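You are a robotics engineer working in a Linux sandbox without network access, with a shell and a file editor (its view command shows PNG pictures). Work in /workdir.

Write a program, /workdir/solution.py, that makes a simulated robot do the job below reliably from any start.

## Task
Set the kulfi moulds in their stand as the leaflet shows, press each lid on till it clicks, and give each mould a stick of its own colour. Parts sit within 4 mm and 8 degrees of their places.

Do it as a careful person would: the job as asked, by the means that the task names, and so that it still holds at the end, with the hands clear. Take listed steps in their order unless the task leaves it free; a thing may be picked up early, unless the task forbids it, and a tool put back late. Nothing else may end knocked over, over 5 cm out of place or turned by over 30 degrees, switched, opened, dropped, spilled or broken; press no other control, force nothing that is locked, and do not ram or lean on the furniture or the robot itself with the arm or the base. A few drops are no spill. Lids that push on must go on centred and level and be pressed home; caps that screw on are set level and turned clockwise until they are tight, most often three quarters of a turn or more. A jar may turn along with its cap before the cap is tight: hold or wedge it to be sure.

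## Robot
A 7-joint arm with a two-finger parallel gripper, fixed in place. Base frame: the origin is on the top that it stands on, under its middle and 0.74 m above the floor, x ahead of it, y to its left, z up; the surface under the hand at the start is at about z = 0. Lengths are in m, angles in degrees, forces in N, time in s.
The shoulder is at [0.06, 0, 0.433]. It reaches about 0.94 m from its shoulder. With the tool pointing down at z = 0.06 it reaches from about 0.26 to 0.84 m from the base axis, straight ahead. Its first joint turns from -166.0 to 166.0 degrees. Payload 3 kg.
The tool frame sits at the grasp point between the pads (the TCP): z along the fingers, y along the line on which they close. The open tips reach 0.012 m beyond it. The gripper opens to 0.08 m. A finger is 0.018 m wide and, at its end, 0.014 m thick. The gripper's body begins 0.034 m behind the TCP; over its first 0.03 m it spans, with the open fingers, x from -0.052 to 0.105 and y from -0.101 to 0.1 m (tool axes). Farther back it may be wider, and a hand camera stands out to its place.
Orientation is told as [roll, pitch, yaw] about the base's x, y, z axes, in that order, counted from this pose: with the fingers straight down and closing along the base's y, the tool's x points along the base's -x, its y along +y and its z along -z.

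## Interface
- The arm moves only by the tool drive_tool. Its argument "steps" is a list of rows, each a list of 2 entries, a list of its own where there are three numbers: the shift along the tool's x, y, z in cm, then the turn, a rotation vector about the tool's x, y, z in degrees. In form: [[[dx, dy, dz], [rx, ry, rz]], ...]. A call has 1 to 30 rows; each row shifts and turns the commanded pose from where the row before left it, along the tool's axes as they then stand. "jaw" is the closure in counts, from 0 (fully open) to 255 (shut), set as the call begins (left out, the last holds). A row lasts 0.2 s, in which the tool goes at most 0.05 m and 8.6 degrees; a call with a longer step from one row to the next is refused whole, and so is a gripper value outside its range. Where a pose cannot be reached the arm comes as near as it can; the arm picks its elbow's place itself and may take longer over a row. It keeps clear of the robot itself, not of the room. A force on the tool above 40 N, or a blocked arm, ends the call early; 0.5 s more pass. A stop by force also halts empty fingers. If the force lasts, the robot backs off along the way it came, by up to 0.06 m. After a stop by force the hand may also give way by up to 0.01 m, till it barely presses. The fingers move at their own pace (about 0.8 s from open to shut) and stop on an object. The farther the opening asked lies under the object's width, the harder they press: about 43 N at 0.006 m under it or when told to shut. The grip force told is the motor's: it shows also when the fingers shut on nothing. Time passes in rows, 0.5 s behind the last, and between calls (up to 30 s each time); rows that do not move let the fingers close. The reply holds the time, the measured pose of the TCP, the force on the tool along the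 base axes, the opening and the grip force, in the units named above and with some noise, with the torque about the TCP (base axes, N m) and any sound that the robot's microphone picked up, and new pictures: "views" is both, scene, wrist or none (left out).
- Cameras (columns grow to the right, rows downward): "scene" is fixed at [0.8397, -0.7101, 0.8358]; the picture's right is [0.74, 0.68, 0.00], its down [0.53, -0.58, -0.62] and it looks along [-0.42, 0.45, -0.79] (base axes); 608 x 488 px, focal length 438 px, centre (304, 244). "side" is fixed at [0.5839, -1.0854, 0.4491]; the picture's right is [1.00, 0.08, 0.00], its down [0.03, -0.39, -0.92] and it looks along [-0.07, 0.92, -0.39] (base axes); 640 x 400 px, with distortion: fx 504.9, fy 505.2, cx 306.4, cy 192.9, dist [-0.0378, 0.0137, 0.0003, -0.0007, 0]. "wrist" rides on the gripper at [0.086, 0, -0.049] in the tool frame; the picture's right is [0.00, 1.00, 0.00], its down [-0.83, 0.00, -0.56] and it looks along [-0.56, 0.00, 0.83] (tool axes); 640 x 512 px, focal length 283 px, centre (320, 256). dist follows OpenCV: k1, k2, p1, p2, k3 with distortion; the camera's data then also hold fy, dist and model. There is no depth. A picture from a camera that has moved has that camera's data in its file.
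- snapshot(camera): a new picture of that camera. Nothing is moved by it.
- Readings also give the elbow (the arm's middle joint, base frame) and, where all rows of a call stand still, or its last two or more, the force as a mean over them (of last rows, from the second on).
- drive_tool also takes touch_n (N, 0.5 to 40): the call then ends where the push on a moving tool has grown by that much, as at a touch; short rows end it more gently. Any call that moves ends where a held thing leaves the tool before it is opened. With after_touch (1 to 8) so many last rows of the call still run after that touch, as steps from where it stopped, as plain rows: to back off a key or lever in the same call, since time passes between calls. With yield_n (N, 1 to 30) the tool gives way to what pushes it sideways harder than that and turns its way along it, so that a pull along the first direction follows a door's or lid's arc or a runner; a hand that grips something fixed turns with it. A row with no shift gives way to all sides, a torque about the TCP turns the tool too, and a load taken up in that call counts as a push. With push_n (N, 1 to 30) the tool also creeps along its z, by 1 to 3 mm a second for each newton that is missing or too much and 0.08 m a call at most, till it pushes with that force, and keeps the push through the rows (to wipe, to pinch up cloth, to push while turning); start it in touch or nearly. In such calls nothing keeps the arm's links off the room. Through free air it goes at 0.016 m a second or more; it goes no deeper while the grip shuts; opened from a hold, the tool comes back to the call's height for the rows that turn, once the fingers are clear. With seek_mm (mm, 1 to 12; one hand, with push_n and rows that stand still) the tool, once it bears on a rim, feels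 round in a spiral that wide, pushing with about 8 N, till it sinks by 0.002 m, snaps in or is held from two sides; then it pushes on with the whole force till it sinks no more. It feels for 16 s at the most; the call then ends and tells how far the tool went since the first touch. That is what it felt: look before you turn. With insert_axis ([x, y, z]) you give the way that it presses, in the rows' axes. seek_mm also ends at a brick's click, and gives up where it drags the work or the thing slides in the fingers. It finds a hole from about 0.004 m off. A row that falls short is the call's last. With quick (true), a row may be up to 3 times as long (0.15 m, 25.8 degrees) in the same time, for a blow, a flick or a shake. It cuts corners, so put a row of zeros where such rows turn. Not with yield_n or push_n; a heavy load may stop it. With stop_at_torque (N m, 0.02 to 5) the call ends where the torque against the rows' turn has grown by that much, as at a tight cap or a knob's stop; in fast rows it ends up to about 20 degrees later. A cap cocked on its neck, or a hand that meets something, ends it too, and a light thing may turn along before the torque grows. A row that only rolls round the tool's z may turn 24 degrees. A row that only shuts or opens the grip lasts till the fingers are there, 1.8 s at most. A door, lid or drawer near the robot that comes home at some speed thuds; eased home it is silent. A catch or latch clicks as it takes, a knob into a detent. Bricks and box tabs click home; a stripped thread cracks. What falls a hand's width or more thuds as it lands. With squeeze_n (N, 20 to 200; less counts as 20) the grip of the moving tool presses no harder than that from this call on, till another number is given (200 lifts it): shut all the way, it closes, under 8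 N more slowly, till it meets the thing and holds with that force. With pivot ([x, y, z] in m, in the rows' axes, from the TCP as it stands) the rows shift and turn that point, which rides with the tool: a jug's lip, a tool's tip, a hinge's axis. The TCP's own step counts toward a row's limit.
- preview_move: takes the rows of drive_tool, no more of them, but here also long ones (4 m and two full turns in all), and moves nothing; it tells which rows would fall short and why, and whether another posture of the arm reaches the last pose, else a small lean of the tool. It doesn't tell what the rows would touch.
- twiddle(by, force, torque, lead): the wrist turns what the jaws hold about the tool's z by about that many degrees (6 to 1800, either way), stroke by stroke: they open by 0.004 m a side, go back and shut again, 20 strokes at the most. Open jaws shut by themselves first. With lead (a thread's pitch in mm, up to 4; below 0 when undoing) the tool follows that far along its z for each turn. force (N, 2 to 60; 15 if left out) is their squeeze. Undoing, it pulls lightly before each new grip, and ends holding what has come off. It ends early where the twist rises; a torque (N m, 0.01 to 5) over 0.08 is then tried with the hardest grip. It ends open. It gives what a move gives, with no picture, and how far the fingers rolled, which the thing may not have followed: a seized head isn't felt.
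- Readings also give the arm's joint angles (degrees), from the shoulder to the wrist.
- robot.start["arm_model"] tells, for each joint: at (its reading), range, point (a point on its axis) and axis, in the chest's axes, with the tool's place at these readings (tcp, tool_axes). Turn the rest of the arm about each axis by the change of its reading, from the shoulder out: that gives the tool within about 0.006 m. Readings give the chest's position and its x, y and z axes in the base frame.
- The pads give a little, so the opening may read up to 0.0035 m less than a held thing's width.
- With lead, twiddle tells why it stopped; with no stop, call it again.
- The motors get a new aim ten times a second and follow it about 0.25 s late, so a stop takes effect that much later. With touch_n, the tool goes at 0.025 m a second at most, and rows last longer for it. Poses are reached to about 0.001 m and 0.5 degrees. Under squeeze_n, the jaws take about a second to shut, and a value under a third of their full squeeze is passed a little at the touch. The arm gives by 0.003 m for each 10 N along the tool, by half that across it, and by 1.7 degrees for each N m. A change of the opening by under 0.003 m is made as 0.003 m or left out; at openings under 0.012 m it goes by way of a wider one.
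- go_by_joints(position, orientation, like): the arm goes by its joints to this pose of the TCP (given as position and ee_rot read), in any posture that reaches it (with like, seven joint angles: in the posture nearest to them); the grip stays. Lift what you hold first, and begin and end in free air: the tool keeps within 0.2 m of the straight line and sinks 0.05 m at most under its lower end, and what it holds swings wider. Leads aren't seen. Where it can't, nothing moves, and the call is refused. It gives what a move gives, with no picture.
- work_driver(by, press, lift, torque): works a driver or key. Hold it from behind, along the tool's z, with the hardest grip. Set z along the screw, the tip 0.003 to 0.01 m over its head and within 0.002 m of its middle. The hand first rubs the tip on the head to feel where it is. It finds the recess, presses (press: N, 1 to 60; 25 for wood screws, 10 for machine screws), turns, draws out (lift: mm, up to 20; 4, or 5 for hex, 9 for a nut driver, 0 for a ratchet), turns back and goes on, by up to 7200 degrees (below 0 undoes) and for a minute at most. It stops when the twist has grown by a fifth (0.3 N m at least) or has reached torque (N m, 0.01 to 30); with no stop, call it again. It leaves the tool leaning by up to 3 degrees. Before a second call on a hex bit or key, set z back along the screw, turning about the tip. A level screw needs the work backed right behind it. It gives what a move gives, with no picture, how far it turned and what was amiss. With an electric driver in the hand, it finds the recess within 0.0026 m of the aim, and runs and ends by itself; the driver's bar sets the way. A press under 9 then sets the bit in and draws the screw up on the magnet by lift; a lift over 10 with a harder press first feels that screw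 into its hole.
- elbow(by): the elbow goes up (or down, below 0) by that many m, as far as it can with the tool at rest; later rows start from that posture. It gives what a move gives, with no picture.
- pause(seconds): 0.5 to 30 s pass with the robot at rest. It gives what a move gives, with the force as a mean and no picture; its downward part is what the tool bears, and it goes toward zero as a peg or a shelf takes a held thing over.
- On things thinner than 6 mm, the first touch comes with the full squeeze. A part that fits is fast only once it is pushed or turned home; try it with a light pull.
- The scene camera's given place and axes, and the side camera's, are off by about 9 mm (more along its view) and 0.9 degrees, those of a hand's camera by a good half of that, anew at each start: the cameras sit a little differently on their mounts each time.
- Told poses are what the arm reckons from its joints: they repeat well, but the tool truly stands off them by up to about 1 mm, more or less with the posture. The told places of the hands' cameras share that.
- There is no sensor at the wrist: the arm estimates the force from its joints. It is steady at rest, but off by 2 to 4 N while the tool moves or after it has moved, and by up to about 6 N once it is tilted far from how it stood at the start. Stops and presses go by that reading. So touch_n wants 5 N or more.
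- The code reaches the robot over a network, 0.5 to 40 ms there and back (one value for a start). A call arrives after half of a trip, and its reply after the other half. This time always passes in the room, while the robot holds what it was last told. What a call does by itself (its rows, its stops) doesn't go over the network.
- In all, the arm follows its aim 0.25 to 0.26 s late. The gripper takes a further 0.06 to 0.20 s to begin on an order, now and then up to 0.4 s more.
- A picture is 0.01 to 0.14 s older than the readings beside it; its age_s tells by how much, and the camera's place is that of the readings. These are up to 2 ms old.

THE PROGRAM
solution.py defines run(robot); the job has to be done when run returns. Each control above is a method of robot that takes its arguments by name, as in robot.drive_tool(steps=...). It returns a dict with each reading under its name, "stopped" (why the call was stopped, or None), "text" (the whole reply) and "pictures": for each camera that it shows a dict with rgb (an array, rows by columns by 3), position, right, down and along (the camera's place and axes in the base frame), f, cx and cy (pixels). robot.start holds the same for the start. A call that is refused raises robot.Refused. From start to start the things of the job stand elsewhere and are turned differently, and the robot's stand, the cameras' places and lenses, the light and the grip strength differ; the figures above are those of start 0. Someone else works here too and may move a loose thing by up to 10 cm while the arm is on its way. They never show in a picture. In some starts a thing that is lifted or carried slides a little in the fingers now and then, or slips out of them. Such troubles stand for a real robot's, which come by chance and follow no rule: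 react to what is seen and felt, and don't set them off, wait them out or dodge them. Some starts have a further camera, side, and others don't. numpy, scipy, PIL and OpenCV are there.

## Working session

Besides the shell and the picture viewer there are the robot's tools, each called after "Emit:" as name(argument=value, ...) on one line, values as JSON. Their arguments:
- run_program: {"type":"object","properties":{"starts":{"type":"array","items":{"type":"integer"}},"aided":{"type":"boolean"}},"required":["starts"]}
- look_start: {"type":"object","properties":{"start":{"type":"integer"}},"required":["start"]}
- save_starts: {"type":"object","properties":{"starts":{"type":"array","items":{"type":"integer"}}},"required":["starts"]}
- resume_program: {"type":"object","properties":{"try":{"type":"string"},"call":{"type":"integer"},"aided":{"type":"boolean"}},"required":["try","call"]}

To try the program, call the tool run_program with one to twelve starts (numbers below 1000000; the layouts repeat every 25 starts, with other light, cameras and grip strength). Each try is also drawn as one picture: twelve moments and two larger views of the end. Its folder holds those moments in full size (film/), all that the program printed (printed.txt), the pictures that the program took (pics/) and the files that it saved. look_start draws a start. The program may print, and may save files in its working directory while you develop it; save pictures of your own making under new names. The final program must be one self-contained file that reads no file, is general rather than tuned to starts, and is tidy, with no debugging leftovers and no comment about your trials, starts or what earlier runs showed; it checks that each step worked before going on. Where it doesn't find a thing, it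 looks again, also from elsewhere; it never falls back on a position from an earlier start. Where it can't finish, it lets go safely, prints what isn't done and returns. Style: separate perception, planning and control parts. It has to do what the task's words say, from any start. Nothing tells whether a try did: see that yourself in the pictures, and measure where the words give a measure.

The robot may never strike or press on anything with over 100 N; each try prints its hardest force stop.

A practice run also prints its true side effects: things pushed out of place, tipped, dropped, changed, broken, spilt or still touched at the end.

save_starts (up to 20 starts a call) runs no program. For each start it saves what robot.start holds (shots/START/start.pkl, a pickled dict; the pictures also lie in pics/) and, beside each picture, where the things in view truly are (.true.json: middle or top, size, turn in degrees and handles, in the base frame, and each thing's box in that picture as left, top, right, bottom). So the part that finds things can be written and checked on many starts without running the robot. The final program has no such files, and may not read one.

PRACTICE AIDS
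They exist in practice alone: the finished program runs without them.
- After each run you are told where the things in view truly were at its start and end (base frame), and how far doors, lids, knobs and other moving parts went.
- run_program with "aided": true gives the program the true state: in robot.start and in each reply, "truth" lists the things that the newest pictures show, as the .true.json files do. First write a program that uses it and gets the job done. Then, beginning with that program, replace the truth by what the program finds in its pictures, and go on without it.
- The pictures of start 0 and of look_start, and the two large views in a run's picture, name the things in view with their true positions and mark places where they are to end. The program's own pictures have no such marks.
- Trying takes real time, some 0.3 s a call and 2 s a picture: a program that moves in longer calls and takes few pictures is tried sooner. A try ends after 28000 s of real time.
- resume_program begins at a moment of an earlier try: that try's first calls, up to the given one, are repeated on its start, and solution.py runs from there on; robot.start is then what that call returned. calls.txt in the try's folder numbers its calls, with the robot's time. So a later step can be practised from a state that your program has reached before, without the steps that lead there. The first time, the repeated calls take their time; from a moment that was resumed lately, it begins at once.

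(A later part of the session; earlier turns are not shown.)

View /workdir/view/end031.png

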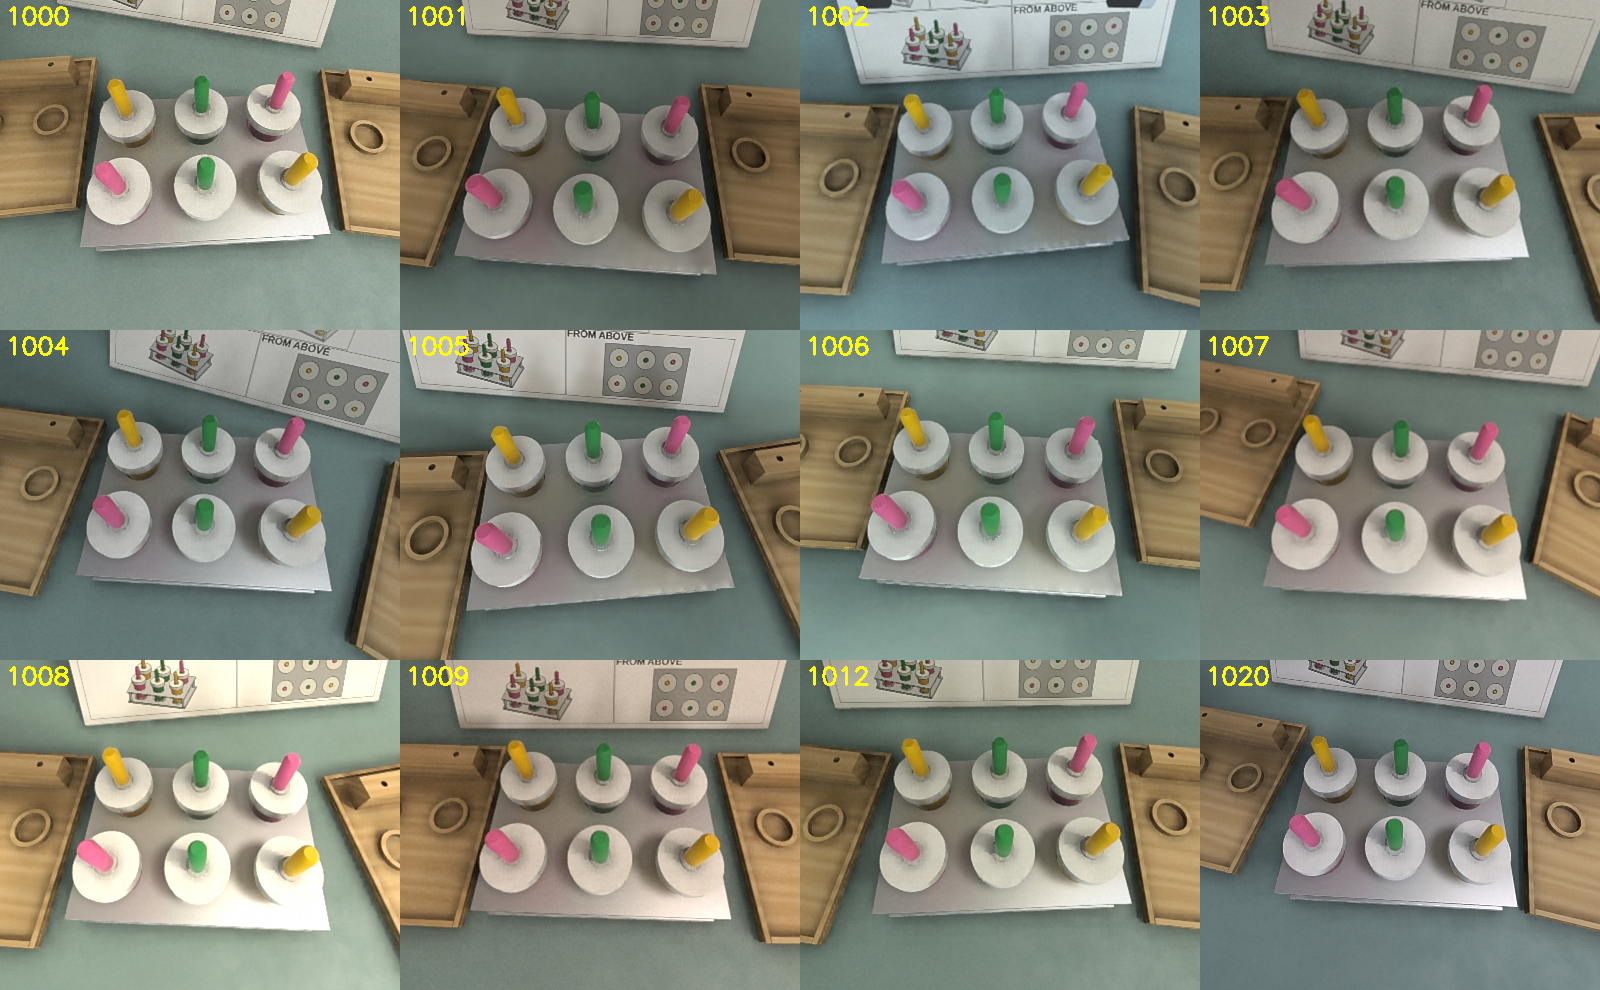

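```bash
cd /workdir && cmp solution.py bak/solution_031_final.py && echo "identical to tested build" && python3 -m py_compile solution.py && echo compiles && wc -l solution.py && grep -nE "open\(|pickle|imread|imwrite|np\.load|np\.save|truth" solution.py; echo "grep done"
```

```text
identical to tested build
compiles
2095 solution.py
grep done
```

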